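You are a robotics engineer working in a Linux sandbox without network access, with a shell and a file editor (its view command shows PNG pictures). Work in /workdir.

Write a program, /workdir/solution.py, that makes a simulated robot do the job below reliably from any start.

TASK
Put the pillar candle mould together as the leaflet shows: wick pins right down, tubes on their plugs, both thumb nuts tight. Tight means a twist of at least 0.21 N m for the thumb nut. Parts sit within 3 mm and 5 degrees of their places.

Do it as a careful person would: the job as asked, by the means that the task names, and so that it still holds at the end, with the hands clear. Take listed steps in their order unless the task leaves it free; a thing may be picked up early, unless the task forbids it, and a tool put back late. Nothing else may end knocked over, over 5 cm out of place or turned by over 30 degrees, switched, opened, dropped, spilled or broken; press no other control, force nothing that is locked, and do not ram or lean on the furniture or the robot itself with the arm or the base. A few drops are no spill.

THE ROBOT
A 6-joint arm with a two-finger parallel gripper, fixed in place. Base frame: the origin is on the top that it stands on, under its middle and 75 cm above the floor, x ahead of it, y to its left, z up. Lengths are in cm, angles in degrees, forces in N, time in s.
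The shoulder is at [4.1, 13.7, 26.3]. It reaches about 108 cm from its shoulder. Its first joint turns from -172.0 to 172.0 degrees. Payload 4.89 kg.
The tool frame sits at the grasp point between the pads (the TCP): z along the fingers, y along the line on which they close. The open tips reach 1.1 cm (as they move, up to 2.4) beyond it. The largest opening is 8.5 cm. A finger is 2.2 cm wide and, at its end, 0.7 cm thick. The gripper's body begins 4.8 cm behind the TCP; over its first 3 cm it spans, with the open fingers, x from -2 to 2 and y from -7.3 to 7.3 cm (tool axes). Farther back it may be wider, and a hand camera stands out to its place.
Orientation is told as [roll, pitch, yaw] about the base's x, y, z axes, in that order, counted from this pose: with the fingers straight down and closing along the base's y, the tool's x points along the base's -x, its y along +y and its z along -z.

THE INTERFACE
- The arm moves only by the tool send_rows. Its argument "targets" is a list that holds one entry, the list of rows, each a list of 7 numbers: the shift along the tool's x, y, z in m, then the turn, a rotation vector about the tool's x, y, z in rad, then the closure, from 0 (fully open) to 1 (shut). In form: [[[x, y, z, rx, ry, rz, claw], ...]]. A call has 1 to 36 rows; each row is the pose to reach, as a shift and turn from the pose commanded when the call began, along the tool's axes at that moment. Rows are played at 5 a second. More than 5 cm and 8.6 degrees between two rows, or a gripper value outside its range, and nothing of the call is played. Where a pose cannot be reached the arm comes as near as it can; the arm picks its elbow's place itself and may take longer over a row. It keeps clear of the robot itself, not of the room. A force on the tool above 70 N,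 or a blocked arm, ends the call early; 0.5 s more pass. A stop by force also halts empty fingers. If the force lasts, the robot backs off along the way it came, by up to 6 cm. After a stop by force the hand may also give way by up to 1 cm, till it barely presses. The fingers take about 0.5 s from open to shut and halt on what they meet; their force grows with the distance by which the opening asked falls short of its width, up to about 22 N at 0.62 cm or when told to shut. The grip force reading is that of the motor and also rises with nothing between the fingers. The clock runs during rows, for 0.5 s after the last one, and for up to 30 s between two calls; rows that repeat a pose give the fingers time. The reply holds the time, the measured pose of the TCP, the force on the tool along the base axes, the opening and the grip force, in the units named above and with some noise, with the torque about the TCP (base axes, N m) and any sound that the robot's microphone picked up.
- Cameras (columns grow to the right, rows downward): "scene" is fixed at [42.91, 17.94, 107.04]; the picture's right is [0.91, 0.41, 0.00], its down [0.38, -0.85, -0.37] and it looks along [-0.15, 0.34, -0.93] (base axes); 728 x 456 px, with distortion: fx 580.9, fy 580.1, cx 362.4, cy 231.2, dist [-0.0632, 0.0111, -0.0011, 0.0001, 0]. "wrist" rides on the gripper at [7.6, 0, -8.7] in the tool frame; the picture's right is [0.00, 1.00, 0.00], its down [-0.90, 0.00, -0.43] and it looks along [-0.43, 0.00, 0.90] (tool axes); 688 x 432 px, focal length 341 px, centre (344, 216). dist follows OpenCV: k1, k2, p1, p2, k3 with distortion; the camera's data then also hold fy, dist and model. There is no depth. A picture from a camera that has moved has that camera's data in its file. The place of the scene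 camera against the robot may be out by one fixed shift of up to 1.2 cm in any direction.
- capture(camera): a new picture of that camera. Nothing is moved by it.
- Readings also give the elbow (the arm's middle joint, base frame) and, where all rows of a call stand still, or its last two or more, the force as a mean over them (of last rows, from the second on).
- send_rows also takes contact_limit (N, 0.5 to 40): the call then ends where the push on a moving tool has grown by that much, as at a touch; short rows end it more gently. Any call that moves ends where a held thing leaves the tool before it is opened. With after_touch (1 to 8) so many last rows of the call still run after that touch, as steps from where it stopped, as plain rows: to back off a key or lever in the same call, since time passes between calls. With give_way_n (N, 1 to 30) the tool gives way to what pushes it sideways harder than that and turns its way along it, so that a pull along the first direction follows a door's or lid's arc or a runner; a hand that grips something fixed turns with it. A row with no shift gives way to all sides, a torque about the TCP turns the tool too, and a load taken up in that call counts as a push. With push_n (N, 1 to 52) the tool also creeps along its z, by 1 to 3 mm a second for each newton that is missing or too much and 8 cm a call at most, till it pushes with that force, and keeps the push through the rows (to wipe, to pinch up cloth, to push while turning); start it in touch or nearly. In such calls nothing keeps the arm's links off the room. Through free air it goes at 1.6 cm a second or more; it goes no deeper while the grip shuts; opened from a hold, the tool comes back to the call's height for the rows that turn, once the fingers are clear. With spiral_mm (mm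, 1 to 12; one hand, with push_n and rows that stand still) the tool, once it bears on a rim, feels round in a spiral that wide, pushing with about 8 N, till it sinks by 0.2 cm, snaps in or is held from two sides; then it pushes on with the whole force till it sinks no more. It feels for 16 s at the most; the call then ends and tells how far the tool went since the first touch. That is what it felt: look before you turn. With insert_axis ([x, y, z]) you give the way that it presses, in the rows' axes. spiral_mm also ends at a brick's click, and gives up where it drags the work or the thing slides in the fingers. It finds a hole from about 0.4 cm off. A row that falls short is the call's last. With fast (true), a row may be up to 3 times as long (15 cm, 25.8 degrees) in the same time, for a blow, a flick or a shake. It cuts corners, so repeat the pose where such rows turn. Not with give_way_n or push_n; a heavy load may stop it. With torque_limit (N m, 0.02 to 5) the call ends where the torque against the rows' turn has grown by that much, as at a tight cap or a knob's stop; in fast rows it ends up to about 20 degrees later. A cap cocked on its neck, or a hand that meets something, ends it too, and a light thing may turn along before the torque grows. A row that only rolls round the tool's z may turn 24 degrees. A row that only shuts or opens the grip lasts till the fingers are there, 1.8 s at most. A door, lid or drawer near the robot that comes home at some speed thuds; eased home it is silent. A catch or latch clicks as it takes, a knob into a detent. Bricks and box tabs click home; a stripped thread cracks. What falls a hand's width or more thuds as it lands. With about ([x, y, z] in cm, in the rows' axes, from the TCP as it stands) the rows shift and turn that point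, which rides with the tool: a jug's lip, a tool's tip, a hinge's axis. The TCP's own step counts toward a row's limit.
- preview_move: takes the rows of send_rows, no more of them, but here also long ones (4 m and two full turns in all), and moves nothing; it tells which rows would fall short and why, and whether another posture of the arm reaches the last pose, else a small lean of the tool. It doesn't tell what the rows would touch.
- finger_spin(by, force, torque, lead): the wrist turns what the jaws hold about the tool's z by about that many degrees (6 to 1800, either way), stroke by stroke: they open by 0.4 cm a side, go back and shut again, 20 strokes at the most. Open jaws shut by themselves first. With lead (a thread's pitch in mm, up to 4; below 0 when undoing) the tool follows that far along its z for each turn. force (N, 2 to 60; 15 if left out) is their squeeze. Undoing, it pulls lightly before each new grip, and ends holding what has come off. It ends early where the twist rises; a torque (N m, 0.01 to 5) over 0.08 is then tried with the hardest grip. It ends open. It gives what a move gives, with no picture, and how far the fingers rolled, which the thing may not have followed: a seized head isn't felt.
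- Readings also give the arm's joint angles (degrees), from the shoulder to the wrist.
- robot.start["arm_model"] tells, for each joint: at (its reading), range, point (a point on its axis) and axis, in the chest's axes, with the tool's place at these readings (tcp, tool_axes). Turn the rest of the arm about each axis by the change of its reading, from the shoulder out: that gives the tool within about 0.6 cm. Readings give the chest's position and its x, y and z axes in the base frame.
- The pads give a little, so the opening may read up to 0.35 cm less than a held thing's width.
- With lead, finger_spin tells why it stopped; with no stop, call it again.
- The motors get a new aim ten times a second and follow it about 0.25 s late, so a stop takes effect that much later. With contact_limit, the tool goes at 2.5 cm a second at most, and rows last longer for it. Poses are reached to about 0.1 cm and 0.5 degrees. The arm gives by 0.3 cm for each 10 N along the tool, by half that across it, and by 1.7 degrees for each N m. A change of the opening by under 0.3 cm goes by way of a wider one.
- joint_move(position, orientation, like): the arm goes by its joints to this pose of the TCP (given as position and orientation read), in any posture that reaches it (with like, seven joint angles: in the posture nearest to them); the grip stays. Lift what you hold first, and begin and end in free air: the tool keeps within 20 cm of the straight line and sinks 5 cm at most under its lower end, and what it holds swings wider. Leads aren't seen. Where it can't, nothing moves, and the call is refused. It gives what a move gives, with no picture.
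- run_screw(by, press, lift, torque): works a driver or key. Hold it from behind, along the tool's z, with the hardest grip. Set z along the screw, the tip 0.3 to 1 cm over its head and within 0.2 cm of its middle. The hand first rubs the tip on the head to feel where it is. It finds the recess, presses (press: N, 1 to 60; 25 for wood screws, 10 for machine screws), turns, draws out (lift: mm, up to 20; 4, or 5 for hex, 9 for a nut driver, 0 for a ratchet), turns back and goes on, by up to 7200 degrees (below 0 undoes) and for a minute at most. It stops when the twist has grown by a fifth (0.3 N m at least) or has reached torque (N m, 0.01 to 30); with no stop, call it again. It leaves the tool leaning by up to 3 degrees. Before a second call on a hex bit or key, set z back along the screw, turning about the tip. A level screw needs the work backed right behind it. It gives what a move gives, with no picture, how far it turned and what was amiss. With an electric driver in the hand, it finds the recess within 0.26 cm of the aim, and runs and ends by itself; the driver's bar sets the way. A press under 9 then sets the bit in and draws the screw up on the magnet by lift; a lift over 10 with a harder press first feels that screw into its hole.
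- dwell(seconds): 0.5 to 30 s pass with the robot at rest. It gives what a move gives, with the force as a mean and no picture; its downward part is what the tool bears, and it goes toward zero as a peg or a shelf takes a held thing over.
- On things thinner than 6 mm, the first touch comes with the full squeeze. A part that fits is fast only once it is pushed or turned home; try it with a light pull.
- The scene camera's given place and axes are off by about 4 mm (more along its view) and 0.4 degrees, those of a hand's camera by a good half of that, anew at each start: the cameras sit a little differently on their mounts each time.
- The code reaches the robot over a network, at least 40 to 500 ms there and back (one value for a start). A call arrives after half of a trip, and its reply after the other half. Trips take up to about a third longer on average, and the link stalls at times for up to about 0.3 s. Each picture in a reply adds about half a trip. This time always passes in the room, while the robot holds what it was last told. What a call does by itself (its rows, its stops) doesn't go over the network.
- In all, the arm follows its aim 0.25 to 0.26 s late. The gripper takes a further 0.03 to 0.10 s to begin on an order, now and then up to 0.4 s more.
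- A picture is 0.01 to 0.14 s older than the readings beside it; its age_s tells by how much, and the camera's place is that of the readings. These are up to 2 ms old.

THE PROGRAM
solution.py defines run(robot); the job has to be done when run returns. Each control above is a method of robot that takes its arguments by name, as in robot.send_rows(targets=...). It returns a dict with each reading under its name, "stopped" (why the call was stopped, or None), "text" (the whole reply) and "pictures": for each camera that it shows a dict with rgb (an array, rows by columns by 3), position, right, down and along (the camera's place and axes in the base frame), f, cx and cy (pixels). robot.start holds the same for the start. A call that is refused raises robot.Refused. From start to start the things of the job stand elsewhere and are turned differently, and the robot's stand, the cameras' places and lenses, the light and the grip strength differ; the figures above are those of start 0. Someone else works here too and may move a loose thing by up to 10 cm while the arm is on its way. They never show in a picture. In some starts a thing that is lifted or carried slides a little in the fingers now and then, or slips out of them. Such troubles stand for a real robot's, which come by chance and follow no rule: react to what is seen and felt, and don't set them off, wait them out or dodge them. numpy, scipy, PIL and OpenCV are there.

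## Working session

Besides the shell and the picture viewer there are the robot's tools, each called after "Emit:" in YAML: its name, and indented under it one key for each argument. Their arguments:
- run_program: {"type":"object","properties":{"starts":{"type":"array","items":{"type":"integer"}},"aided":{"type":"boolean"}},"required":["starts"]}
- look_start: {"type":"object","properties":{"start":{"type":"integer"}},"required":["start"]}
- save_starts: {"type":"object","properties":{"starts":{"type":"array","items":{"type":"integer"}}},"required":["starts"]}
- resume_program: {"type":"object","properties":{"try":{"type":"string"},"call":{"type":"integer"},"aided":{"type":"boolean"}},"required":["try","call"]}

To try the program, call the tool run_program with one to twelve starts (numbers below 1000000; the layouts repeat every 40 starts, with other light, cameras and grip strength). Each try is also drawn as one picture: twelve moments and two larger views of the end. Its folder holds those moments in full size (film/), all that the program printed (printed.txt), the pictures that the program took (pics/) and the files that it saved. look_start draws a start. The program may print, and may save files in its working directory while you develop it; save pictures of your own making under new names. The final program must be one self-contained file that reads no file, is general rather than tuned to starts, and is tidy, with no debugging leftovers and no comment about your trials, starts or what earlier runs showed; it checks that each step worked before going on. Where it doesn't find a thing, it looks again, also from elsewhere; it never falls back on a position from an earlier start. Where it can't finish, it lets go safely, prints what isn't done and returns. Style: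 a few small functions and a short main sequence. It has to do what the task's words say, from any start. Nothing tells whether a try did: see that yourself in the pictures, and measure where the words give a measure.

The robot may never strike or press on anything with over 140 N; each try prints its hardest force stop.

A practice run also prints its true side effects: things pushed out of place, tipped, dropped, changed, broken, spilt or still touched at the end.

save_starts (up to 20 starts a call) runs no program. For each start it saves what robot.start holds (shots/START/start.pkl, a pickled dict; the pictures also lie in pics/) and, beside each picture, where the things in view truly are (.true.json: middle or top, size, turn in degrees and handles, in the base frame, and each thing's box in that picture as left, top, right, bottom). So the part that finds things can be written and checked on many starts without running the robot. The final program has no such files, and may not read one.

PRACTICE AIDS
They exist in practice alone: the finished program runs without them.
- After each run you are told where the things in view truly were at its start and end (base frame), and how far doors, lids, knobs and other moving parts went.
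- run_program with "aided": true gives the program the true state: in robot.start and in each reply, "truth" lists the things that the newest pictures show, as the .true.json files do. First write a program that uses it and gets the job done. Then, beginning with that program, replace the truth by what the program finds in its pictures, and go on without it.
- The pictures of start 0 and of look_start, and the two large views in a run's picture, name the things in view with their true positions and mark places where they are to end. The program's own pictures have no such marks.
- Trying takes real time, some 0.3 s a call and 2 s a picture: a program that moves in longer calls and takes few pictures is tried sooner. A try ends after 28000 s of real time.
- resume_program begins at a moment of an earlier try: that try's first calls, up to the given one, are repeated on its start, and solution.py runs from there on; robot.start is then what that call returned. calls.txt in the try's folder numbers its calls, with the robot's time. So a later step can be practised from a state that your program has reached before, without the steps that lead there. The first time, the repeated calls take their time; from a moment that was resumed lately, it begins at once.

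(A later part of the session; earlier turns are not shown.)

Emit:
run_program:
  starts: [20,0,36,7,22,21,1,5]
  aided: true

```text
start 20: the program ran to its end; ended at 611 s after 301 calls; force stops 0; side effects: none; picture: runs/017_start20/film.png
truly, at the start (base frame, cm): red sealing pad middle [41.0, 5.3, 1.9], turned -124.0 degrees; blue pouring plate middle [20.6, 13.6, 0.7], turned 2.0 degrees; wick pin middle [73.5, -41.5, 6.1], turned -35.0 degrees; mould tube middle [52.6, -29.9, 3.8], turned 113.0 degrees; wick pin middle [76.4, -37.5, 6.1], turned -35.0 degrees; mould tube middle [68.7, -30.9, 3.8], turned 104.0 degrees; wick pin middle [79.3, -33.4, 6.1], turned -35.0 degrees; mould tube middle [82.3, -20.9, 3.8], turned 158.0 degrees; thumb nut middle [57.3, -6.5, 0.9], turned -77.0 degrees; thumb nut middle [74.2, -24.1, 0.9], turned 126.0 degrees; mould base middle [51.2, -11.9, 6.2], turned -45.0 degrees; pin block middle [76.4, -37.3, 1.3], turned -36.0 degrees
truly, at the end (base frame, cm): red sealing pad middle [51.2, -11.8, 2.9], turned -45.0 degrees; blue pouring plate middle [20.6, 13.6, 0.7], turned 2.0 degrees; wick pin middle [46.9, -7.7, 6.1], turned 15.0 degrees; mould tube middle [46.9, -7.5, 6.6], turned 128.0 degrees; wick pin middle [51.2, -12.1, 6.1], turned -30.0 degrees; mould tube middle [68.9, -27.4, 2.1], turned 67.0 degrees; wick pin middle [55.7, -16.4, 6.1], turned 0.0 degrees; mould tube middle [51.2, -11.9, 6.6], turned 173.0 degrees; thumb nut middle [57.3, -6.5, 0.9], turned -77.0 degrees; thumb nut middle [74.2, -24.1, 0.9], turned 126.0 degrees; mould base middle [51.2, -11.9, 6.2], turned -45.0 degrees; leaflet middle [72.6, 9.1, 13.3], turned -46.0 degrees; plate rest middle [35.4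, 8.1, 0.6], turned -45.0 degrees; pin block middle [76.4, -37.3, 1.3], turned -35.0 degrees
Trying again: the arm did not get there (stopped in row 14: the held thing left the tool; the commanded pose is now the measured one).
Trying again: no tube was found.
Trying again: no tube was found.
Trying again: no tube was found.
Trying again: no tube was found.
Trying again: no tube was found.
Trying again: no tube was found.
!! ENDED the tube could not be fitted

start 0: the program ran to its end; ended at 558 s after 249 calls; force stops 0; side effects: none; picture: runs/017_start0/film.png
truly, at the start (base frame, cm): red sealing pad middle [2.0, 36.5, 1.9], turned 134.0 degrees; blue pouring plate middle [-15.5, 32.3, 1.7], turned -10.0 degrees; wick pin middle [47.5, 68.8, 6.1], turned 43.0 degrees; mould tube middle [45.8, 60.5, 3.8], turned 116.0 degrees; wick pin middle [44.1, 72.4, 6.1], turned 43.0 degrees; mould tube middle [32.7, 50.8, 3.8], turned 124.0 degrees; wick pin middle [40.7, 76.1, 6.1], turned 43.0 degrees; mould tube middle [33.7, 80.6, 3.8], turned 75.0 degrees; thumb nut middle [10.8, 59.1, 0.9], turned 108.0 degrees; thumb nut middle [17.3, 65.6, 0.9], turned -169.0 degrees
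truly, at the end (base frame, cm): red sealing pad middle [19.0, 51.2, 2.9], turned 45.0 degrees; blue pouring plate middle [-15.5, 32.3, 1.7], turned -10.0 degrees; wick pin middle [14.6, 46.6, 6.1], turned -15.0 degrees; mould tube middle [19.0, 51.3, 6.6], turned 86.0 degrees; wick pin middle [19.1, 51.2, 6.1], turned 46.0 degrees; mould tube middle [14.6, 46.8, 6.6], turned 94.0 degrees; wick pin middle [23.4, 55.8, 6.1], turned 90.0 degrees; mould tube middle [33.4, 69.4, 2.1], turned 135.0 degrees; thumb nut middle [10.8, 59.1, 0.9], turned 108.0 degrees; thumb nut middle [17.3, 65.6, 0.9], turned -169.0 degrees; mould base middle [19.0, 51.2, 6.2], turned 45.0 degrees; leaflet middle [-1.9, 69.4, 13.3], turned 48.0 degrees; plate rest middle [-1.4, 33.2, 0.6], turned 44.0 degrees; pin block middle [43.9, 72.4, 1.3], turned 43.0 degrees
Trying again: the arm did not get there (stopped in row 18: the held thing left the tool; the commanded pose is now the measured one).
Trying again: the tube is not in the fingers.
Trying again: no tube was found.
Trying again: no tube was found.
Trying again: no tube was found.
Trying again: no tube was found.
!! TROUBLE in pick the tube is not in the fingers
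!! ENDED the tube could not be fitted

start 36: the program ran to its end; ended at 405 s after 551 calls; force stops 0; side effects: none; picture: runs/017_start36/film.png
truly, at the start (base frame, cm): red sealing pad middle [40.3, -39.6, 1.4], turned 110.0 degrees; blue pouring plate middle [20.9, -13.4, 1.6], turned -82.0 degrees; wick pin middle [18.9, -89.1, 6.1], turned -60.0 degrees; mould tube middle [-1.9, -64.4, 3.8], turned -17.0 degrees; wick pin middle [23.2, -86.6, 6.1], turned -60.0 degrees; mould tube middle [20.5, -71.1, 3.8], turned -88.0 degrees; wick pin middle [27.5, -84.1, 6.1], turned -60.0 degrees; mould tube middle [40.3, -74.1, 3.8], turned -118.0 degrees; thumb nut middle [38.5, -62.0, 0.9], turned 18.0 degrees; thumb nut middle [33.4, -68.0, 0.9], turned 147.0 degrees
truly, at the end (base frame, cm): red sealing pad middle [27.8, -49.6, 2.9], turned 90.0 degrees; blue pouring plate middle [20.9, -13.4, 1.6], turned -82.0 degrees; wick pin middle [27.7, -43.6, 6.1], turned -15.0 degrees; mould tube middle [27.8, -55.8, 6.6], turned 103.0 degrees; wick pin middle [27.6, -49.7, 6.1], turned -60.0 degrees; mould tube middle [27.8, -43.5, 6.6], turned -104.0 degrees; wick pin middle [27.8, -56.0, 6.1], turned -15.0 degrees; mould tube middle [27.8, -49.7, 6.6], turned -150.0 degrees; thumb nut middle [38.5, -62.0, 0.9], turned 18.0 degrees; thumb nut middle [33.4, -68.0, 0.9], turned 147.0 degrees; mould base middle [27.8, -49.6, 6.2], turned -90.0 degrees; leaflet middle [58.2, -49.6, 13.3], turned -90.0 degrees; pin block middle [23.3, -86.5, 1.3], turned -60.0 degrees; plate rest middle [30.8, -24.4, 0.6], turned -90.0 degrees
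Trying again: the plate is out of reach.
Trying again: the plate is out of reach.
Trying again: the plate is out of reach.
Trying again: the plate is out of reach.
Trying again: the plate is out of reach.
Trying again: the plate is out of reach.
!! TROUBLE in choose_grasp the plate is out of reach
!! TROUBLE in choose_grasp the plate is out of reach
!! TROUBLE in choose_grasp the plate is out of reach
!! TROUBLE in choose_grasp the plate is out of reach
!! TROUBLE in choose_grasp the plate is out of reach
!! TROUBLE in choose_grasp the plate is out of reach
!! ENDED the plate could not be fitted

start 7: the program ran to its end; ended at 626 s after 294 calls; force stops 0; side effects: none; picture: runs/017_start7/film.png
truly, at the start (base frame, cm): red sealing pad middle [22.0, -25.0, 1.9], turned -6.0 degrees; blue pouring plate middle [22.9, -15.5, 1.9], turned -6.0 degrees; wick pin middle [16.4, -85.4, 6.1], turned -84.0 degrees; mould tube middle [4.2, -59.4, 3.8], turned -168.0 degrees; wick pin middle [21.4, -84.9, 6.1], turned -84.0 degrees; mould tube middle [28.0, -74.6, 3.8], turned -9.0 degrees; wick pin middle [26.3, -84.3, 6.1], turned -84.0 degrees; mould tube middle [36.3, -76.3, 3.8], turned 52.0 degrees; thumb nut middle [37.2, -52.3, 0.9], turned 73.0 degrees; thumb nut middle [34.0, -66.4, 0.9], turned 162.0 degrees; leaflet middle [53.2, -49.6, 13.3], turned -90.0 degrees; plate rest middle [22.5, -20.2, 0.6], turned -96.0 degrees; mould base middle [22.8, -49.6, 6.2], turned -90.0 degrees
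truly, at the end (base frame, cm): red sealing pad middle [22.9, -49.5, 2.9], turned -90.0 degrees; blue pouring plate middle [22.9, -49.6, 11.0], turned -90.0 degrees; wick pin middle [22.7, -43.6, 6.1], turned -150.0 degrees; mould tube middle [22.8, -43.3, 6.6], turned 172.0 degrees; wick pin middle [22.8, -49.3, 6.1], turned -90.0 degrees; mould tube middle [22.8, -49.5, 6.6], turned -39.0 degrees; wick pin middle [22.7, -55.9, 6.1], turned -135.0 degrees; mould tube middle [22.8, -55.8, 6.6], turned 22.0 degrees; thumb nut middle [22.8, -39.3, 12.4], turned 68.0 degrees; thumb nut middle [22.9, -39.3, 14.1], turned 155.0 degrees; mould base middle [22.8, -49.5, 6.2], turned -90.0 degrees; leaflet middle [53.2, -49.6, 13.3], turned -90.0 degrees; plate rest middle [22.5, -20.3, 0.6], turned -96.0 degrees; pin block middle [21.5, -84.9, 1.3], turned -84.0 degrees
Trying again: the nut is not in the fingers.
Trying again: the fingers met something on the way to the nut.
Trying again: the nut is not in the fingers.
Trying again: the fingers met something on the way to the nut.
Trying again: no nut was found.
Trying again: no nut was found.
!! TROUBLE in pick the fingers met something on the way to the nut
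!! TROUBLE in pick the fingers met something on the way to the nut
!! ENDED the nut could not be fitted

start 22: the program ran to its end; ended at 223 s after 102 calls; force stops 0; side effects: none; picture: runs/017_start22/film.png
truly, at the start (base frame, cm): red sealing pad middle [18.4, -26.7, 1.9], turned 19.0 degrees; blue pouring plate middle [22.5, -12.4, 1.9], turned -11.0 degrees; wick pin middle [25.2, -83.3, 6.1], turned -100.0 degrees; mould tube middle [16.7, -72.0, 3.8], turned 55.0 degrees; wick pin middle [30.2, -84.1, 6.1], turned -100.0 degrees; mould tube middle [30.5, -69.0, 3.8], turned -130.0 degrees; wick pin middle [35.1, -85.0, 6.1], turned -100.0 degrees; mould tube middle [40.4, -74.6, 3.8], turned 168.0 degrees; thumb nut middle [36.4, -46.7, 0.9], turned 74.0 degrees; thumb nut middle [35.8, -53.8, 0.9], turned -58.0 degrees; leaflet middle [53.2, -49.6, 13.3], turned -90.0 degrees; mould base middle [22.8, -49.6, 6.2], turned -90.0 degrees; plate rest middle [16.9, -22.2, 0.6], turned -71.0 degrees
truly, at the end (base frame, cm): red sealing pad middle [22.9, -49.6, 2.9], turned -90.0 degrees; wick pin middle [22.8, -49.6, 6.1], turned -105.0 degrees; mould tube middle [16.7, -72.0, 3.8], turned 55.0 degrees; mould tube middle [30.5, -69.0, 3.8], turned -130.0 degrees; wick pin middle [22.8, -43.3, 6.1], turned -149.0 degrees; mould tube middle [40.4, -74.6, 3.8], turned 168.0 degrees; thumb nut middle [36.4, -46.7, 0.9], turned 74.0 degrees; thumb nut middle [35.8, -53.8, 0.9], turned -58.0 degrees; mould base middle [22.8, -49.6, 6.2], turned -90.0 degrees; leaflet middle [53.2, -49.6, 13.3], turned -90.0 degrees; plate rest middle [16.9, -22.2, 0.6], turned -71.0 degrees; pin block middle [30.2, -84.0, 1.3], turned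 -100.0 degrees
Trying again: the arm did not get there (stopped in row 8: the held thing left the tool; the commanded pose is now the measured one).
 in run
    fit_part(bench, kind, x)
    ~~~~~~~~^^^^^^^^^^^^^^^^
  File "solution.py", line 906, in fit_part
    part = seat if on_seat else locate(bench, kind)
                                ~~~~~~^^^^^^^^^^^^^
  File "solution.py", line 801, in locate
    guess = bench.find(source)
  File "solution.py", line 693, in find
    if not self.loose[kind]:
           ~~~~~~~~~~^^^^^^
KeyError: 'pin'

start 21: the program ran to its end; ended at 999 s after 409 calls; force stops 0; side effects: none; picture: runs/017_start21/film.png
truly, at the start (base frame, cm): red sealing pad middle [2.3, 36.2, 1.9], turned 115.0 degrees; blue pouring plate middle [-14.9, 36.0, 1.3], turned -46.0 degrees; wick pin middle [42.6, 76.2, 6.1], turned 83.0 degrees; mould tube middle [43.8, 57.8, 3.8], turned 115.0 degrees; wick pin middle [37.6, 76.8, 6.1], turned 83.0 degrees; mould tube middle [30.6, 66.9, 3.8], turned 64.0 degrees; wick pin middle [32.7, 77.5, 6.1], turned 83.0 degrees; mould tube middle [21.0, 86.2, 3.8], turned -53.0 degrees; thumb nut middle [5.8, 55.5, 0.9], turned -8.0 degrees; thumb nut middle [18.6, 67.0, 0.9], turned 144.0 degrees; plate rest middle [-2.0, 34.2, 0.6], turned 25.0 degrees; leaflet middle [-0.7, 70.7, 13.3], turned 44.0 degrees; mould base middle [19.0, 51.2, 6.2], turned 45.0 degrees
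truly, at the end (base frame, cm): red sealing pad middle [18.8, 51.1, 2.9], turned 44.0 degrees; blue pouring plate middle [18.8, 51.0, 11.2], turned 44.0 degrees; wick pin middle [14.6, 46.8, 6.1], turned 135.0 degrees; mould tube middle [18.8, 51.1, 6.6], turned 144.0 degrees; wick pin middle [19.1, 51.1, 6.1], turned 85.0 degrees; mould tube middle [14.4, 46.7, 6.6], turned 78.0 degrees; wick pin middle [23.5, 55.5, 6.1], turned 145.0 degrees; mould tube middle [23.3, 55.4, 6.6], turned -98.0 degrees; thumb nut middle [11.6, 44.0, 11.6], turned -163.0 degrees; thumb nut middle [26.1, 58.3, 12.2], turned -42.0 degrees; mould base middle [18.8, 51.1, 6.2], turned 45.0 degrees; leaflet middle [-1.5, 70.8, 13.3], turned 46.0 degrees; plate rest middle [-1.9, 34.3, 0.6], turned 25.0 degrees; pin block middle [37.6, 77.0, 1.3], turned 83.0 degrees
Trying again: the fingers met something on the way to the tube.
Trying again: the nut is not in the fingers.
Trying again: the fingers met something on the way to the nut.
Trying again: no nut was found.
Trying again: no nut was found.
Trying again: no nut was found.
!! TROUBLE in pick the fingers met something on the way to the tube
!! TROUBLE in see_in_hand the nut is not in the fingers
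!! TROUBLE in pick the fingers met something on the way to the nut
!! ENDED the nut could not be fitted

start 1: the program ran to its end; ended at 1057 s after 528 calls; force stops 0; side effects: none; picture: runs/017_start1/film.png
truly, at the start (base frame, cm): red sealing pad middle [3.1, 36.3, 1.9], turned 157.0 degrees; blue pouring plate middle [-0.6, 27.5, 1.9], turned 157.0 degrees; wick pin middle [52.3, 65.5, 6.1], turned 32.0 degrees; mould tube middle [37.6, 48.7, 3.8], turned -101.0 degrees; wick pin middle [49.7, 69.8, 6.1], turned 32.0 degrees; mould tube middle [39.4, 63.7, 3.8], turned 22.0 degrees; wick pin middle [47.0, 74.0, 6.1], turned 32.0 degrees; mould tube middle [32.5, 75.8, 3.8], turned -41.0 degrees; thumb nut middle [14.5, 62.6, 0.9], turned 125.0 degrees; thumb nut middle [27.8, 70.4, 0.9], turned -121.0 degrees
truly, at the end (base frame, cm): red sealing pad middle [18.9, 51.2, 2.9], turned -135.0 degrees; blue pouring plate middle [18.9, 51.2, 11.0], turned -135.0 degrees; mould tube middle [14.5, 46.8, 6.6], turned -86.0 degrees; mould tube middle [18.8, 51.2, 6.6], turned 46.0 degrees; mould tube middle [23.3, 55.6, 6.6], turned -12.0 degrees; thumb nut middle [27.5, 70.4, 0.9], turned -122.0 degrees; pin block middle [49.6, 69.7, 1.3], turned 32.0 degrees; mould base middle [18.9, 51.2, 6.2], turned 45.0 degrees; ivory pillar candle middle [16.1, 96.4, 3.4], turned 45.0 degrees; leaflet middle [-3.5, 68.4, 13.3], turned 41.0 degrees; ivory pillar candle middle [22.1, 99.6, 3.4], turned 45.0 degrees; ivory pillar candle middle [25.0, 106.0, 3.4], turned 45.0 degrees
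Trying again: the nut is not in the fingers.
Trying again: the fingers met something on the way to the nut.
Trying again: the nut does not go down.
Trying again: the nut does not go down.
Trying again: the nut does not go down.
Trying again: the nut does not go down.
!! TROUBLE in pick the fingers met something on the way to the nut
!! ENDED the nut could not be fitted

start 5: the program ran to its end; ended at 931 s after 437 calls; force stops 0; side effects: none; picture: runs/017_start5/film.png
truly, at the start (base frame, cm): red sealing pad middle [24.6, -27.7, 1.9], turned 8.0 degrees; blue pouring plate middle [29.0, -10.4, 1.4], turned 73.0 degrees; wick pin middle [27.0, -86.5, 6.1], turned -79.0 degrees; mould tube middle [12.1, -68.3, 3.8], turned 108.0 degrees; wick pin middle [31.9, -85.5, 6.1], turned -79.0 degrees; mould tube middle [20.0, -72.0, 3.8], turned 3.0 degrees; wick pin middle [36.8, -84.5, 6.1], turned -79.0 degrees; mould tube middle [31.1, -67.6, 3.8], turned 98.0 degrees; thumb nut middle [33.7, -43.3, 0.9], turned -158.0 degrees; thumb nut middle [38.3, -64.3, 0.9], turned 127.0 degrees; mould base middle [22.8, -49.6, 6.2], turned -90.0 degrees
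truly, at the end (base frame, cm): red sealing pad middle [22.9, -49.5, 2.9], turned -90.0 degrees; blue pouring plate middle [22.9, -49.4, 11.0], turned 89.0 degrees; mould tube middle [22.9, -49.5, 6.6], turned 152.0 degrees; wick pin middle [22.9, -49.5, 6.1], turned -75.0 degrees; mould tube middle [22.9, -55.7, 6.6], turned 48.0 degrees; wick pin middle [22.8, -55.7, 6.1], turned -30.0 degrees; mould tube middle [23.0, -43.3, 6.6], turned 113.0 degrees; thumb nut middle [22.9, -39.3, 11.8], turned 162.0 degrees; thumb nut middle [38.5, -64.2, 0.9], turned 128.0 degrees; leaflet middle [53.2, -49.6, 13.3], turned -90.0 degrees; mould base middle [22.8, -49.5, 6.2], turned -90.0 degrees; ivory pillar candle middle [56.8, -79.6, 3.4], turned -90.0 degrees; pin block middle [32.0, -85.5, 1.3], turned -78.0 degrees; ivory pillar candle middle [54.8, -86.1, 3.4], turned -90.0 degrees; ivory pillar candle middle [57.3, -92.6, 3.4], turned -90.0 degrees
Trying again: the fingers met something on the way to the nut.
Trying again: the nut is not in the fingers.
Trying again: the nut does not go down.
Trying again: the nut is not in the fingers.
Trying again: the nut does not go down.
!! TROUBLE in pick the fingers met something on the way to the nut
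!! TROUBLE in pick the nut is not in the fingers
!! TROUBLE in pick the nut is not in the fingers
!! ENDED the nut could not be fitted
```

```bash
cd /workdir; ./sm 017
```

```text
== 017_start0:  0.55 pad; 0.00 pin; -0.03 pin; -0.01 pin; -0.03 tube; 0.01 tube; BAD tube #157 !! TROUBLE in pick the tube is not in the fingers !! ENDED the tube could not be fitted
== 017_start1:  0.66 pad; 0.02 pin; 0.00 pin; 0.01 pin; 0.09 tube; 0.13 tube; 0.11 tube; 0.06 BAD plate #195 0.16 BAD plate #213 0.20 BAD plate #232 0.19 plate; 0.87 BAD nut #272 !! TROUBLE in pick the fingers met something on the way to the nut SLID nut [-0.02 0.05 -1.73] t0 #295 feel 2.61 SLID nut [ 0.01 0.1 -0.31] t0 #297 feel SLID nut [-0.02 -0.13 0.32] t0 #299 feel 2.68 SLID nut [ 0.11 0. -0.34] t0 #301 feel SLID nut [-0.21 0.02 0.37] t0 #303 feel 2.68 SLID nut [-0.01 -0.02 -0.32] t0 #305 feel SLID nut [ 0.02 -0.01 0.33] t0 #307 feel 2.70 SLID nut [-0.02 -0. -0.28] t0 #309 feel SLID nut [-0. -0.01 0.31] t0 #311 feel 2.71 SLID nut [-0.01 0.01 -0.29] t0 #313 feel SLID nut [-0.03 -0.01 0.29] t0 #315 feel 2.72 SLID nut [ 0.01 0.01 -0.29] t0 #317 feel SLID nut [-0.11 0.08 0.32] t0 #319 feel 2.74 SLID nut [-0.01 0. -0.27] t0 #321 feel SLID nut [-0.01 -0.05 0.26] t0 #323 feel 2.78 SLID nut [-0. -0.01 -0.42] t0 #325 feel SLID nut [ 0.09 -0. 0.45] t0 #327 feel 2.77 SLID nut [ 0. 0.01 -0.3 ] t0 #329 feel SLID nut [-0.13 0.02 0.28] t0 #331 feel 2.81 SLID nut [-0.01 0.01 -0.26] t0 #333 feel SLID nut [ 0.36 -0.08 1.95] t0 #334 follow 0.20 SLID nut [ 0.02 -0.1 -1.74] t0 #357 feel 2.62 SLID nut [ 0. -0. -0.31] t0 #359 feel SLID nut [-0.02 0.08 0.33] t0 #361 feel 2.63 SLID nut [-0.02 0.07 -0.32] t0 #363 feel SLID nut [-0.01 -0.08 0.35] t0 #365 feel 2.67 SLID nut [ 0.01 -0.02 -0.34] t0 #367 feel SLID nut [ 0.01 -0. 0.34] t0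 #369 feel 2.73 SLID nut [-0.05 0. -0.36] t0 #371 feel SLID nut [-0.01 -0.03 0.35] t0 #373 feel 2.74 SLID nut [-0.11 0.09 -0.39] t0 #375 feel SLID nut [ 0.11 -0.1 0.42] t0 #377 feel 2.76 SLID nut [ 0. 0. -0.29] t0 #379 feel SLID nut [-0.07 0.09 0.27] t0 #381 feel 2.81 SLID nut [-0.06 0.02 -0.27] t0 #383 feel SLID nut [-0.03 -0.08 0.28] t0 #385 feel 2.81 SLID nut [ 0.01 -0. -0.39] t0 #387 feel SLID nut [0.09 0.03 0.43] t0 #389 feel 2.80 SLID nut [-0.01 0.08 -0.32] t0 #391 feel SLID nut [-0.09 -0.04 0.33] t0 #393 feel 2.82 SLID nut [ 0.06 -0.02 -0.33] t0 #395 feel SLID nut [0.2 0.05 2.02] t0 #396 follow 0.16 SLID nut [-0.12 0.07 -1.75] t0 #418 feel 2.62 SLID nut [-0.08 0. -0.34] t0 #420 feel SLID nut [0.12 0. 0.35] t0 #422 feel 2.64 SLID nut [-0.02 0.01 -0.31] t0 #424 feel SLID nut [-0. -0.05 0.33] t0 #426 feel 2.65 SLID nut [-0. -0.01 -0.44] t0 #428 feel SLID nut [-0.01 0. 0.44] t0 #430 feel 2.67 SLID nut [ 0.01 0.02 -0.27] t0 #432 feel SLID nut [-0.08 0.01 0.3 ] t0 #434 feel 2.67 SLID nut [-0.03 -0. -0.37] t0 #436 feel SLID nut [-0.04 -0.09 0.37] t0 #438 feel 2.73 SLID nut [ 0.11 -0.02 -0.36] t0 #440 feel SLID nut [-0.1 0.05 0.36] t0 #442 feel 2.74 SLID nut [-0.02 0.01 -0.32] t0 #444 feel SLID nut [-0.05 -0.01 0.32] t0 #446 feel 2.75 SLID nut [ 0. 0. -0.38] t0 #448 feel SLID nut [ 0.16 -0.02 0.41] t0 #450 feel 2.78 SLID nut [-0.04 0. -0.39] t0 #452 feel SLID nut [-0.04 0. 0.41] t0 #454 feel 2.79 SLID nut [-0.02 -0. -0.36] t0 #456 feel SLID nut [0.24 0.08 2.02] t0 #457 follow 0.11 SLID nut [-0.08 0.02 -1.74] t0 #480 feel 2.57 SLID nut [-0.01 -0.01 -0.3 ] t0 #482 feel SLID nut [0.01 0.05 0.31] t0 #484 feel 2.60 SLID nut [-0. 0.01 -0.33] t0 #486 feel SLID nut [ 0.01 -0.06 0.32] t0 #488 feel 2.63 SLID nut [-0.02 0.09 -0.4 ] t0 #490 feel SLID nut [ 0.01 -0. 0.43] t0 #492 feel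 2.65 SLID nut [-0.01 -0.03 -0.34] t0 #494 feel SLID nut [-0.06 0.03 0.33] t0 #496 feel 2.68 SLID nut [-0. -0.01 -0.34] t0 #498 feel SLID nut [-0. -0.1 0.36] t0 #500 feel 2.68 SLID nut [-0. -0.01 -0.42] t0 #502 feel SLID nut [-0.01 0.16 0.42] t0 #504 feel 2.75 SLID nut [ 0.06 -0.03 -0.34] t0 #506 feel SLID nut [-0.15 -0.05 0.34] t0 #508 feel 2.75 SLID nut [ 0.05 -0.04 -0.39] t0 #510 feel SLID nut [ 0.06 -0.01 0.39] t0 #512 feel 2.76 SLID nut [ 0.1 0. -0.39] t0 #514 feel SLID nut [-0.21 0.01 0.39] t0 #516 feel 2.75 SLID nut [-0.01 -0.01 -0.33] t0 #518 feel SLID nut [ 0.23 -0.01 1.98] t0 #519 follow 0.12 !! ENDED the nut could not be fitted
== 017_start20: SLID pad [-0.01 -0.02 -0.2 ] t1 #25 follow 8.58 0.38 pad; 0.01 pin; -0.17 pin; 0.02 pin; 0.06 tube; -0.02 tube; !! ENDED the tube could not be fitted
== 017_start21:  0.50 pad; -0.02 pin; 0.00 pin; -0.02 pin; 0.15 tube; 0.01 tube; !! TROUBLE in pick the fingers met something on the way to the tube 0.09 tube; 0.19 BAD plate #209 0.10 BAD plate #224 0.07 BAD plate #240 0.10 BAD plate #255 0.12 plate; 0.95 spin 1060 h0.59 spin 1080 h0.21 spin 176 h0.15 nut; !! TROUBLE in see_in_hand the nut is not in the fingers 0.98 spin 546 h0.79 T BAD nut #339 !! TROUBLE in pick the fingers met something on the way to the nut !! ENDED the nut could not be fitted
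== 017_start22: SLID pad [-0.11 -0.01 -0.29] t4 #31 follow inhand pad [-1.91 -0.03 -1.85][-0.09 -3.59 -0.12] d0.37 #32 0.38 pad; 0.00 pin; 0.01 pin; !! CRASH Traceback (most recent call last):
== 017_start36:  0.60 pad; 0.02 pin; 0.01 pin; -0.00 pin; 0.01 tube; -0.02 tube; 0.02 tube; !! TROUBLE in choose_grasp the plate is out of reach !! TROUBLE in choose_grasp the plate is out of reach !! TROUBLE in choose_grasp the plate is out of reach !! TROUBLE in choose_grasp the plate is out of reach !! TROUBLE in choose_grasp the plate is out of reach !! TROUBLE in choose_grasp the plate is out of reach !! ENDED the plate could not be fitted
== 017_start5:  0.54 pad; -0.02 pin; -0.01 pin; -0.00 pin; 0.02 tube; 0.01 tube; -0.01 tube; -0.08 BAD plate #193 0.41 0.11 plate; 0.79 spin 1000 h0.44 spin 840 h0.15 BAD nut #245 !! TROUBLE in pick the fingers met something on the way to the nut !! TROUBLE in pick the nut is not in the fingers SLID nut [ 0.16 0.03 -1.96] t0 #279 feel SLID nut [-0.1 0.05 0.28] t0 #281 creep 1.83 SLID nut [ 0.01 -0.03 -0.34] t0 #282 feel SLID nut [0.09 0.06 0.14] t0 #285 settle SLID nut [-0.07 -0.04 0.19] t0 #287 creep 1.81 SLID nut [ 0.02 -0.01 -0.37] t0 #288 feel SLID nut [-0.09 -0.1 0.36] t0 #292 creep 1.82 SLID nut [ 0.02 0.02 -0.32] t0 #293 feel SLID nut [0.17 0.04 0.35] t0 #296 creep 1.80 SLID nut [-0. -0. -0.32] t0 #297 feel SLID nut [-0.17 0.09 0.01] t0 #299 feel SLID nut [ 0.01 -0.02 0.3 ] t0 #300 creep 1.82 SLID nut [ 0. 0.01 -0.33] t0 #301 feel SLID nut [ 0.02 -0.23 -0.01] t0 #303 feel SLID nut [0.16 0.1 0.04] t0 #305 settle SLID nut [-0.11 -0.05 0.29] t0 #307 creep 1.81 SLID nut [ 0.04 0.02 -0.31] t0 #308 feel SLID nut [-0. 0.18 0.32] t0 #311 creep 1.80 SLID nut [ 0.01 -0. -0.37] t0 #312 feel SLID nut [-0.26 -0.09 0.1 ] t0 #314 feel SLID nut [ 0.09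 -0.07 0.27] t0 #317 creep 1.80 SLID nut [-0. -0.01 -0.43] t0 #318 feel SLID nut [0.27 0.04 0.16] t0 #320 feel SLID nut [ 0.01 -0.09 0.29] t0 #326 creep 1.78 SLID nut [-0.04 0.06 -0.38] t0 #327 feel SLID nut [-0.17 0.17 0.03] t0 #329 feel SLID nut [0.07 0.03 0.35] t0 #331 creep 1.79 SLID nut [ 0. 0.01 -0.34] t0 #332 feel SLID nut [-0.17 -0.15 1.96] t0 #333 follow -0.09 !! TROUBLE in pick the nut is not in the fingers SLID nut [ 0.07 0.07 -1.88] t0 #367 feel SLID nut [-0.01 -0.14 0.17] t0 #369 creep 1.95 SLID nut [ 0.01 -0. -0.31] t0 #370 feel SLID nut [-0.07 0.2 0.07] t0 #372 feel SLID nut [ 0.04 -0.11 0.24] t0 #374 creep 1.91 SLID nut [-0.01 0.03 -0.33] t0 #375 feel SLID nut [-0.06 -0.13 0.14] t0 #378 settle SLID nut [0.04 0.06 0.2 ] t0 #385 creep 1.88 SLID nut [-0.02 0.02 -0.31] t0 #386 feel SLID nut [0.2 0.05 0.06] t0 #388 feel SLID nut [-0.11 -0.02 0.24] t0 #392 creep 1.87 SLID nut [ 0.01 -0.04 -0.47] t0 #393 feel SLID nut [-0.05 0.19 0.26] t0 #395 feel SLID nut [-0.06 -0.19 0. ] t0 #396 settle SLID nut [-0.01 0.1 0.22] t0 #399 creep 1.86 SLID nut [ 0.02 -0. -0.45] t0 #400 feel SLID nut [ 0.11 -0.22 0.23] t0 #402 feel SLID nut [ 0.01 -0.01 0.22] t0 #403 creep 1.86 SLID nut [ 0.01 -0.02 -0.31] t0 #404 feel SLID nut [ 0.04 0.33 -0.01] t0 #406 feel SLID nut [ 0.05 -0.13 0.34] t0 #408 creep 1.81 SLID nut [ 0.01 0. -0.43] t0 #409 feel SLID nut [-0.18 -0.09 0.1 ] t0 #411 feel SLID nut [-0.01 0.06 0.32] t0 #412 creep 1.79 SLID nut [-0.1 -0.03 -0.34] t0 #413 feel SLID nut [ 0.35 -0.09 0.03] t0 #415 feel SLID nut [ 0.02 -0.01 0.3 ] t0 #416 creep 1.79 SLID nut [-0.02 0.03 -0.35] t0 #417 feel SLID nut [-0.07 0.19 0.02] t0 #419 feel SLID nut [-0.05 0.03 0.31] t0 #425 creep 1.79 SLID nut [-0. 0.02 -0.36] t0 #426 feel SLID nut [-0.13 -0.1 2.03] t0 #427 follow -0.11 !! ENDED the nut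 could not be fitted
== 017_start7:  0.60 pad; 0.01 pin; -0.00 pin; 0.03 pin; -0.11 tube; -0.01 tube; 0.06 tube; -0.01 plate; 0.85 BAD nut #212 !! TROUBLE in pick the fingers met something on the way to the nut SLID nut [ 0.11 -0.18 -1.71] t0 #235 feel 2.44 SLID nut [ 0.01 -0.02 -0.38] t0 #237 feel SLID nut [-0.04 0.08 0.39] t0 #239 feel 2.47 BAD nut #244 !! TROUBLE in pick the fingers met something on the way to the nut !! ENDED the nut could not be fitted
```

```bash
cd /workdir && wc -l src/*.py && cat mk.sh && cat src/a_head.py src/b_arm.py
```

```text
   96 src/a_head.py
  140 src/b_arm.py
  308 src/c_vision.py
  193 src/d_bench.py
  240 src/e_job.py
   78 src/z_debug.py
 1055 total
#!/bin/bash
# usage: mk.sh [final | extra.py]
cd /workdir
cat src/[a-e]_*.py > solution.py
[ "$1" = final ] || cat src/z_debug.py $1 >> solution.py
python -c "import ast;ast.parse(open('solution.py').read())"
"""Put the pillar candle mould together: pad, wick pins, tubes, pouring plate, thumb nuts.

Lengths are in cm and angles in degrees. Poses are 4 x 4 matrices. A part's own frame lies in
the middle of its underside, with z up and x along its length.
"""
from itertools import product

import cv2
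import numpy as np
from numpy.linalg import inv, norm
from scipy import ndimage
from scipy.spatial.transform import Rotation

# The kit: length, width and height of each thing, and the height at which each part sits.
SIZE = {"base": (25.0, 9.0, 2.2), "block": (15.0, 4.0, 2.6), "pad": (23.2, 5.4, 0.6),
        "plate": (24.0, 5.4, 0.4), "pin": (0.4, 0.4, 11.0), "tube": (4.1, 4.1, 7.5),
        "nut": (3.0, 3.0, 1.7)}
SEAT = {"pad": 2.2, "pin": 0.6, "tube": 2.8, "plate": 10.3, "nut": 10.7}
FLAT, ROUND = ("pad", "plate"), ("tube", "nut")
PLUGS, STUDS, SLOTS = (-6.2, 0.0, 6.2), (-10.25, 10.25), (-5.0, 0.0, 5.0)
PLUG_TOP, STUD_TOP, SLOT_FLOOR, PITCH = 3.5, 12.4, 0.6, 0.125

# The job. For each part: how deep the fingers take it, the height at which it begins to enter,
# its play there, how hard it is pushed, and how far short of its seat it may be let go.
STEPS = ([("pad", 0.0)] + [("pin", x) for x in PLUGS] + [("tube", x) for x in PLUGS]
         + [("plate", 0.0)] + [("nut", x) for x in STUDS])
BITE = {"pad": 1.2, "pin": 4.6, "tube": 3.8, "plate": 1.0, "nut": 1.4}
MOUTH = {"pad": STUD_TOP, "pin": PLUG_TOP, "tube": PLUG_TOP, "plate": STUD_TOP, "nut": STUD_TOP}
PLAY = {"pad": 0.07, "pin": 0.25, "tube": 0.12, "plate": 0.07, "nut": 0.07}
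PUSH = {"pad": 2.5, "pin": 4.0, "tube": 6.0, "plate": 2.5, "nut": 4.0}
SHORT = {"pad": 0.9, "pin": 0.9, "tube": 0.25, "plate": 0.25, "nut": 1.1}
TIGHT_NM, NUT_BITE, NUT_SLACK = 0.3, 0.5, 0.15
JAW_PLAY, TIP_GAP, CRUISE = 1.2, 0.12, 17.0

# The robot: its first axis, its links, its mast and its mounting plate.
SHOULDER = np.array([6.0, 0.0, 26.3])
UPPER_ARM, FOREARM, SIDE_STEP, WRIST, HAND = 42.5, 39.2, 13.4, 10.0, 24.2
MAST = np.array([-8.5, -17.2])
MOUNT_MIDDLE, MOUNT_HALF, MOUNT_TOP = np.array([1.5, -5.0]), np.array([14.0, 18.0]), 10.0
FULL_GAP = 8.5


class Trouble(Exception):
    """A step did not work out."""


# ---------------------------------------------------------------- geometry

def pose(shift=(0, 0, 0), turn=(0, 0, 0)):
    T = np.eye(4)
    T[:3, :3] = cv2.Rodrigues(np.radians(np.array(turn, float)))[0]
    T[:3, 3] = shift
    return T


def flat(x, y, z=0.0, yaw=0.0):
    return pose((x, y, z), (0, 0, yaw))


def up(T, height):
    return pose((0, 0, height)) @ T


def carry_points(T, points):
    return np.asarray(points, float) @ T[:3, :3].T + T[:3, 3]


def turn_of(T):
    return Rotation.from_matrix(T[:3, :3]).as_rotvec(degrees=True)


def heading(vector):
    return np.degrees(np.arctan2(vector[1], vector[0]))


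def direction(angle):
    return np.array([np.cos(np.radians(angle)), np.sin(np.radians(angle)), 0.0])


def apart(A, B):
    return norm(A[:3, 3] - B[:3, 3])


def facing(T, way):
    """T, or T turned end for end, whichever has its x point this way."""
    return T @ flat(0, 0, 0, 180 * (T[:3, 0] @ way < 0))


def tilt(T):
    return np.degrees(np.arccos(np.clip(T[2, 2], -1, 1)))


DOWN = pose(turn=(0, 180, 0))
CAMERA = pose((7.56, 0, -8.63), (0, -25.5, 0)) @ pose(turn=(0, 0, 90))


# ---------------------------------------------------------------- the arm

def posture(T):
    """First joint, last joint, and the room (cm) left to the arm's limits at this tool pose."""
    centre = T[:3, 3] - HAND * T[:3, 2] - SHOULDER
    first = heading(centre) - np.degrees(np.arcsin(SIDE_STEP / max(norm(centre[:2]), SIDE_STEP)))
    ahead, left = direction(first), direction(first + 90)
    link = np.cross(T[:3, 2], left)
    link /= norm(link)
    last = heading((T[:3, 1] @ np.cross(link, T[:3, 2]), T[:3, 1] @ link))
    out, high = (centre - WRIST * link) @ ahead, (centre - WRIST * link)[2]
    span = max(np.hypot(out, high), 1.0)
    spread = (UPPER_ARM ** 2 + span ** 2 - FOREARM ** 2) / (2 * UPPER_ARM * span)
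    elbow = UPPER_ARM * np.sin(np.arctan2(out, high) - np.arccos(np.clip(spread, -1, 1)))
    mast_out, mast_left = np.array([ahead[:2], left[:2]]) @ (MAST - SHOULDER[:2])
    to_mast = np.hypot(mast_out - elbow, mast_left - np.clip(mast_left, 0, SIDE_STEP))
    return first, last, min(out - 13.5, 80.5 - span, to_mast - 11.2, (170 - abs(last)) / 5)


def split_yaw(T):
    """The tool's yaw, counted the way the wrist has to wind, and its remaining lean."""
    first, last, _ = posture(T)
    return first - last, turn_of(flat(0, 0, 0, last - first) @ T @ DOWN)


def glide(A, B, step=4.0, swing=7.0):
    """Poses on the straight line from A to B; the wrist does not pass its stop."""
    (yaw_a, lean_a), (yaw_b, lean_b) = split_yaw(A), split_yaw(B)
    angle = abs(yaw_b - yaw_a) + norm(lean_b - lean_a)
    count = int(max(apart(A, B) / step, angle / swing)) + 1
    shares = np.arange(1, count + 1) / count
    if count > 2:
        shares = np.r_[(np.arange(count) + 0.5) / count, 1.0]
    return [flat(*(A + s * (B - A))[:3, 3], yaw_a + s * (yaw_b - yaw_a))
            @ pose(turn=lean_a + s * (lean_b - lean_a)) @ DOWN for s in shares]


def path_through(stations, **pace):
    return [T for A, B in zip(stations, stations[1:]) for T in glide(A, B, **pace)]


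def raised(T, height):
    """T lifted to this height, and moved towards the middle of the arm's reach if need be."""
    if T[2, 3] >= height:
        return T
    T = up(T, height - T[2, 3])
    outward, to_go = direction(heading(T[:3, 3] - SHOULDER)), 60 - norm((T[:3, 3] - SHOULDER)[:2])
    options = [pose(outward * shift) @ T for shift in np.linspace(0, to_go, int(abs(to_go)) + 1)]
    return next((option for option in options if posture(option)[2] >= 0), T)


def claw_for(gap):
    return float(1 - gap / FULL_GAP)


class Arm:
    """Moves the tool to poses in the base frame and keeps the latest readings."""

    def __init__(self, robot):
        self.robot = robot
        self.camera, self.claw, self.held = CAMERA, 0.0, None
        self.read(robot.start)

    def read(self, reply):
        self.reply, self.gap = reply, reply["finger_gap"]
        turn = Rotation.from_euler("xyz", reply["orientation"], degrees=True)
        self.T = pose(reply["position"], turn.as_rotvec(degrees=True)) @ DOWN
        return reply

    def rows(self, poses):
        rows, before = [], np.zeros(3)
        for T in poses:
            step = inv(self.T) @ T
            turn = turn_of(step)
            if norm(turn - before) > 180:
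                turn *= 1 - 360 / norm(turn)
            before = turn
            rows.append([*(step[:3, 3] / 100).tolist(), *np.radians(turn).tolist(), self.claw])
        return rows

    def send(self, poses, **options):
        return self.read(self.robot.send_rows(targets=[self.rows(poses)], **options))

    def can_follow(self, stations):
        poses = path_through([self.T, *stations], step=60, swing=100)
        return "would fall short" not in self.robot.preview_move(targets=[self.rows(poses[:36])])

    def follow(self, *stations):
        """Go through free air by way of these poses."""
        poses = path_through([self.T, *stations])
        while poses:
            part, poses = poses[:34], poses[34:]
            reply = self.send(part + part[-1:] * 2)
            if reply["stopped"] or apart(self.T, part[-1]) > 1.5:
                raise Trouble(f"the arm did not get there ({reply['stopped'] or 'out of reach'})")

    def route(self, goal, height, start=None):
        """Stations to the goal, crossing at this height at least."""
        A, B = raised(self.T if start is None else start, height), raised(goal, height)
        middle = glide(A, B, step=apart(A, B) / 1.5 + 0.01, swing=720)[0]
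        outward = direction(heading(middle[:3, 3] - SHOULDER))
        options = [[A, pose(outward * bulge) @ middle, B, goal] for bulge in (0, 5, 10, 15, 20)]
        return max(options, key=lambda o: min(0, *(posture(T)[2] for T in path_through(o[:3]))))

    def travel(self, goal, height):
        self.follow(*self.route(goal, height))

    def feel(self, goal, limit=4.0):
        """Go slowly to the goal; False if the tool touched something on the way."""
        poses = glide(self.T, goal, step=max(0.5, apart(self.T, goal) / 30))
        reply = self.send(poses + poses[-1:], contact_limit=limit)
        return not reply["stopped"] and apart(self.T, goal) < 0.8

    def settle(self, goal, points=((0, 0, 0),), within=(0.05, 0.05, 0.15)):
        """Nudge the tool till these points of its frame are this near their places at the goal."""
        for slack in np.linspace(1, 2, 12):
            miss = carry_points(goal, points) - carry_points(self.T, points)
            askew = norm(turn_of(inv(self.T) @ goal))
            if norm(miss / within, axis=1).max() < slack and askew < 0.6:
                return
            twisted = askew > 0.4 or norm((miss - miss.mean(0)) / within, axis=1).max() > slack / 2
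            self.send([goal if twisted else pose(miss.mean(0)) @ self.T] * 2)

    def creep(self, force, distance):
        """Sink straight down by about this distance at most, pressing with this force."""
        count = int(np.clip(distance / (0.03 * force) + 2, 3, 36))
        axis = (-self.T[2, :3]).tolist()
        return self.send([self.T] * count, push_n=force, insert_axis=axis)

    def set_gap(self, gap):
        self.claw = claw_for(gap)
        self.send([self.T] * 4)

    def shut_on(self, width):
        """Close the fingers gently on a thing of this width, then squeeze."""
        claws = [*np.linspace(self.claw, claw_for(width), 4)[1:].tolist(), 1.0, 1.0]
        self.claw = 1.0
        self.read(self.robot.send_rows(targets=[[[0.0] * 6 + [claw] for claw in claws]]))
```

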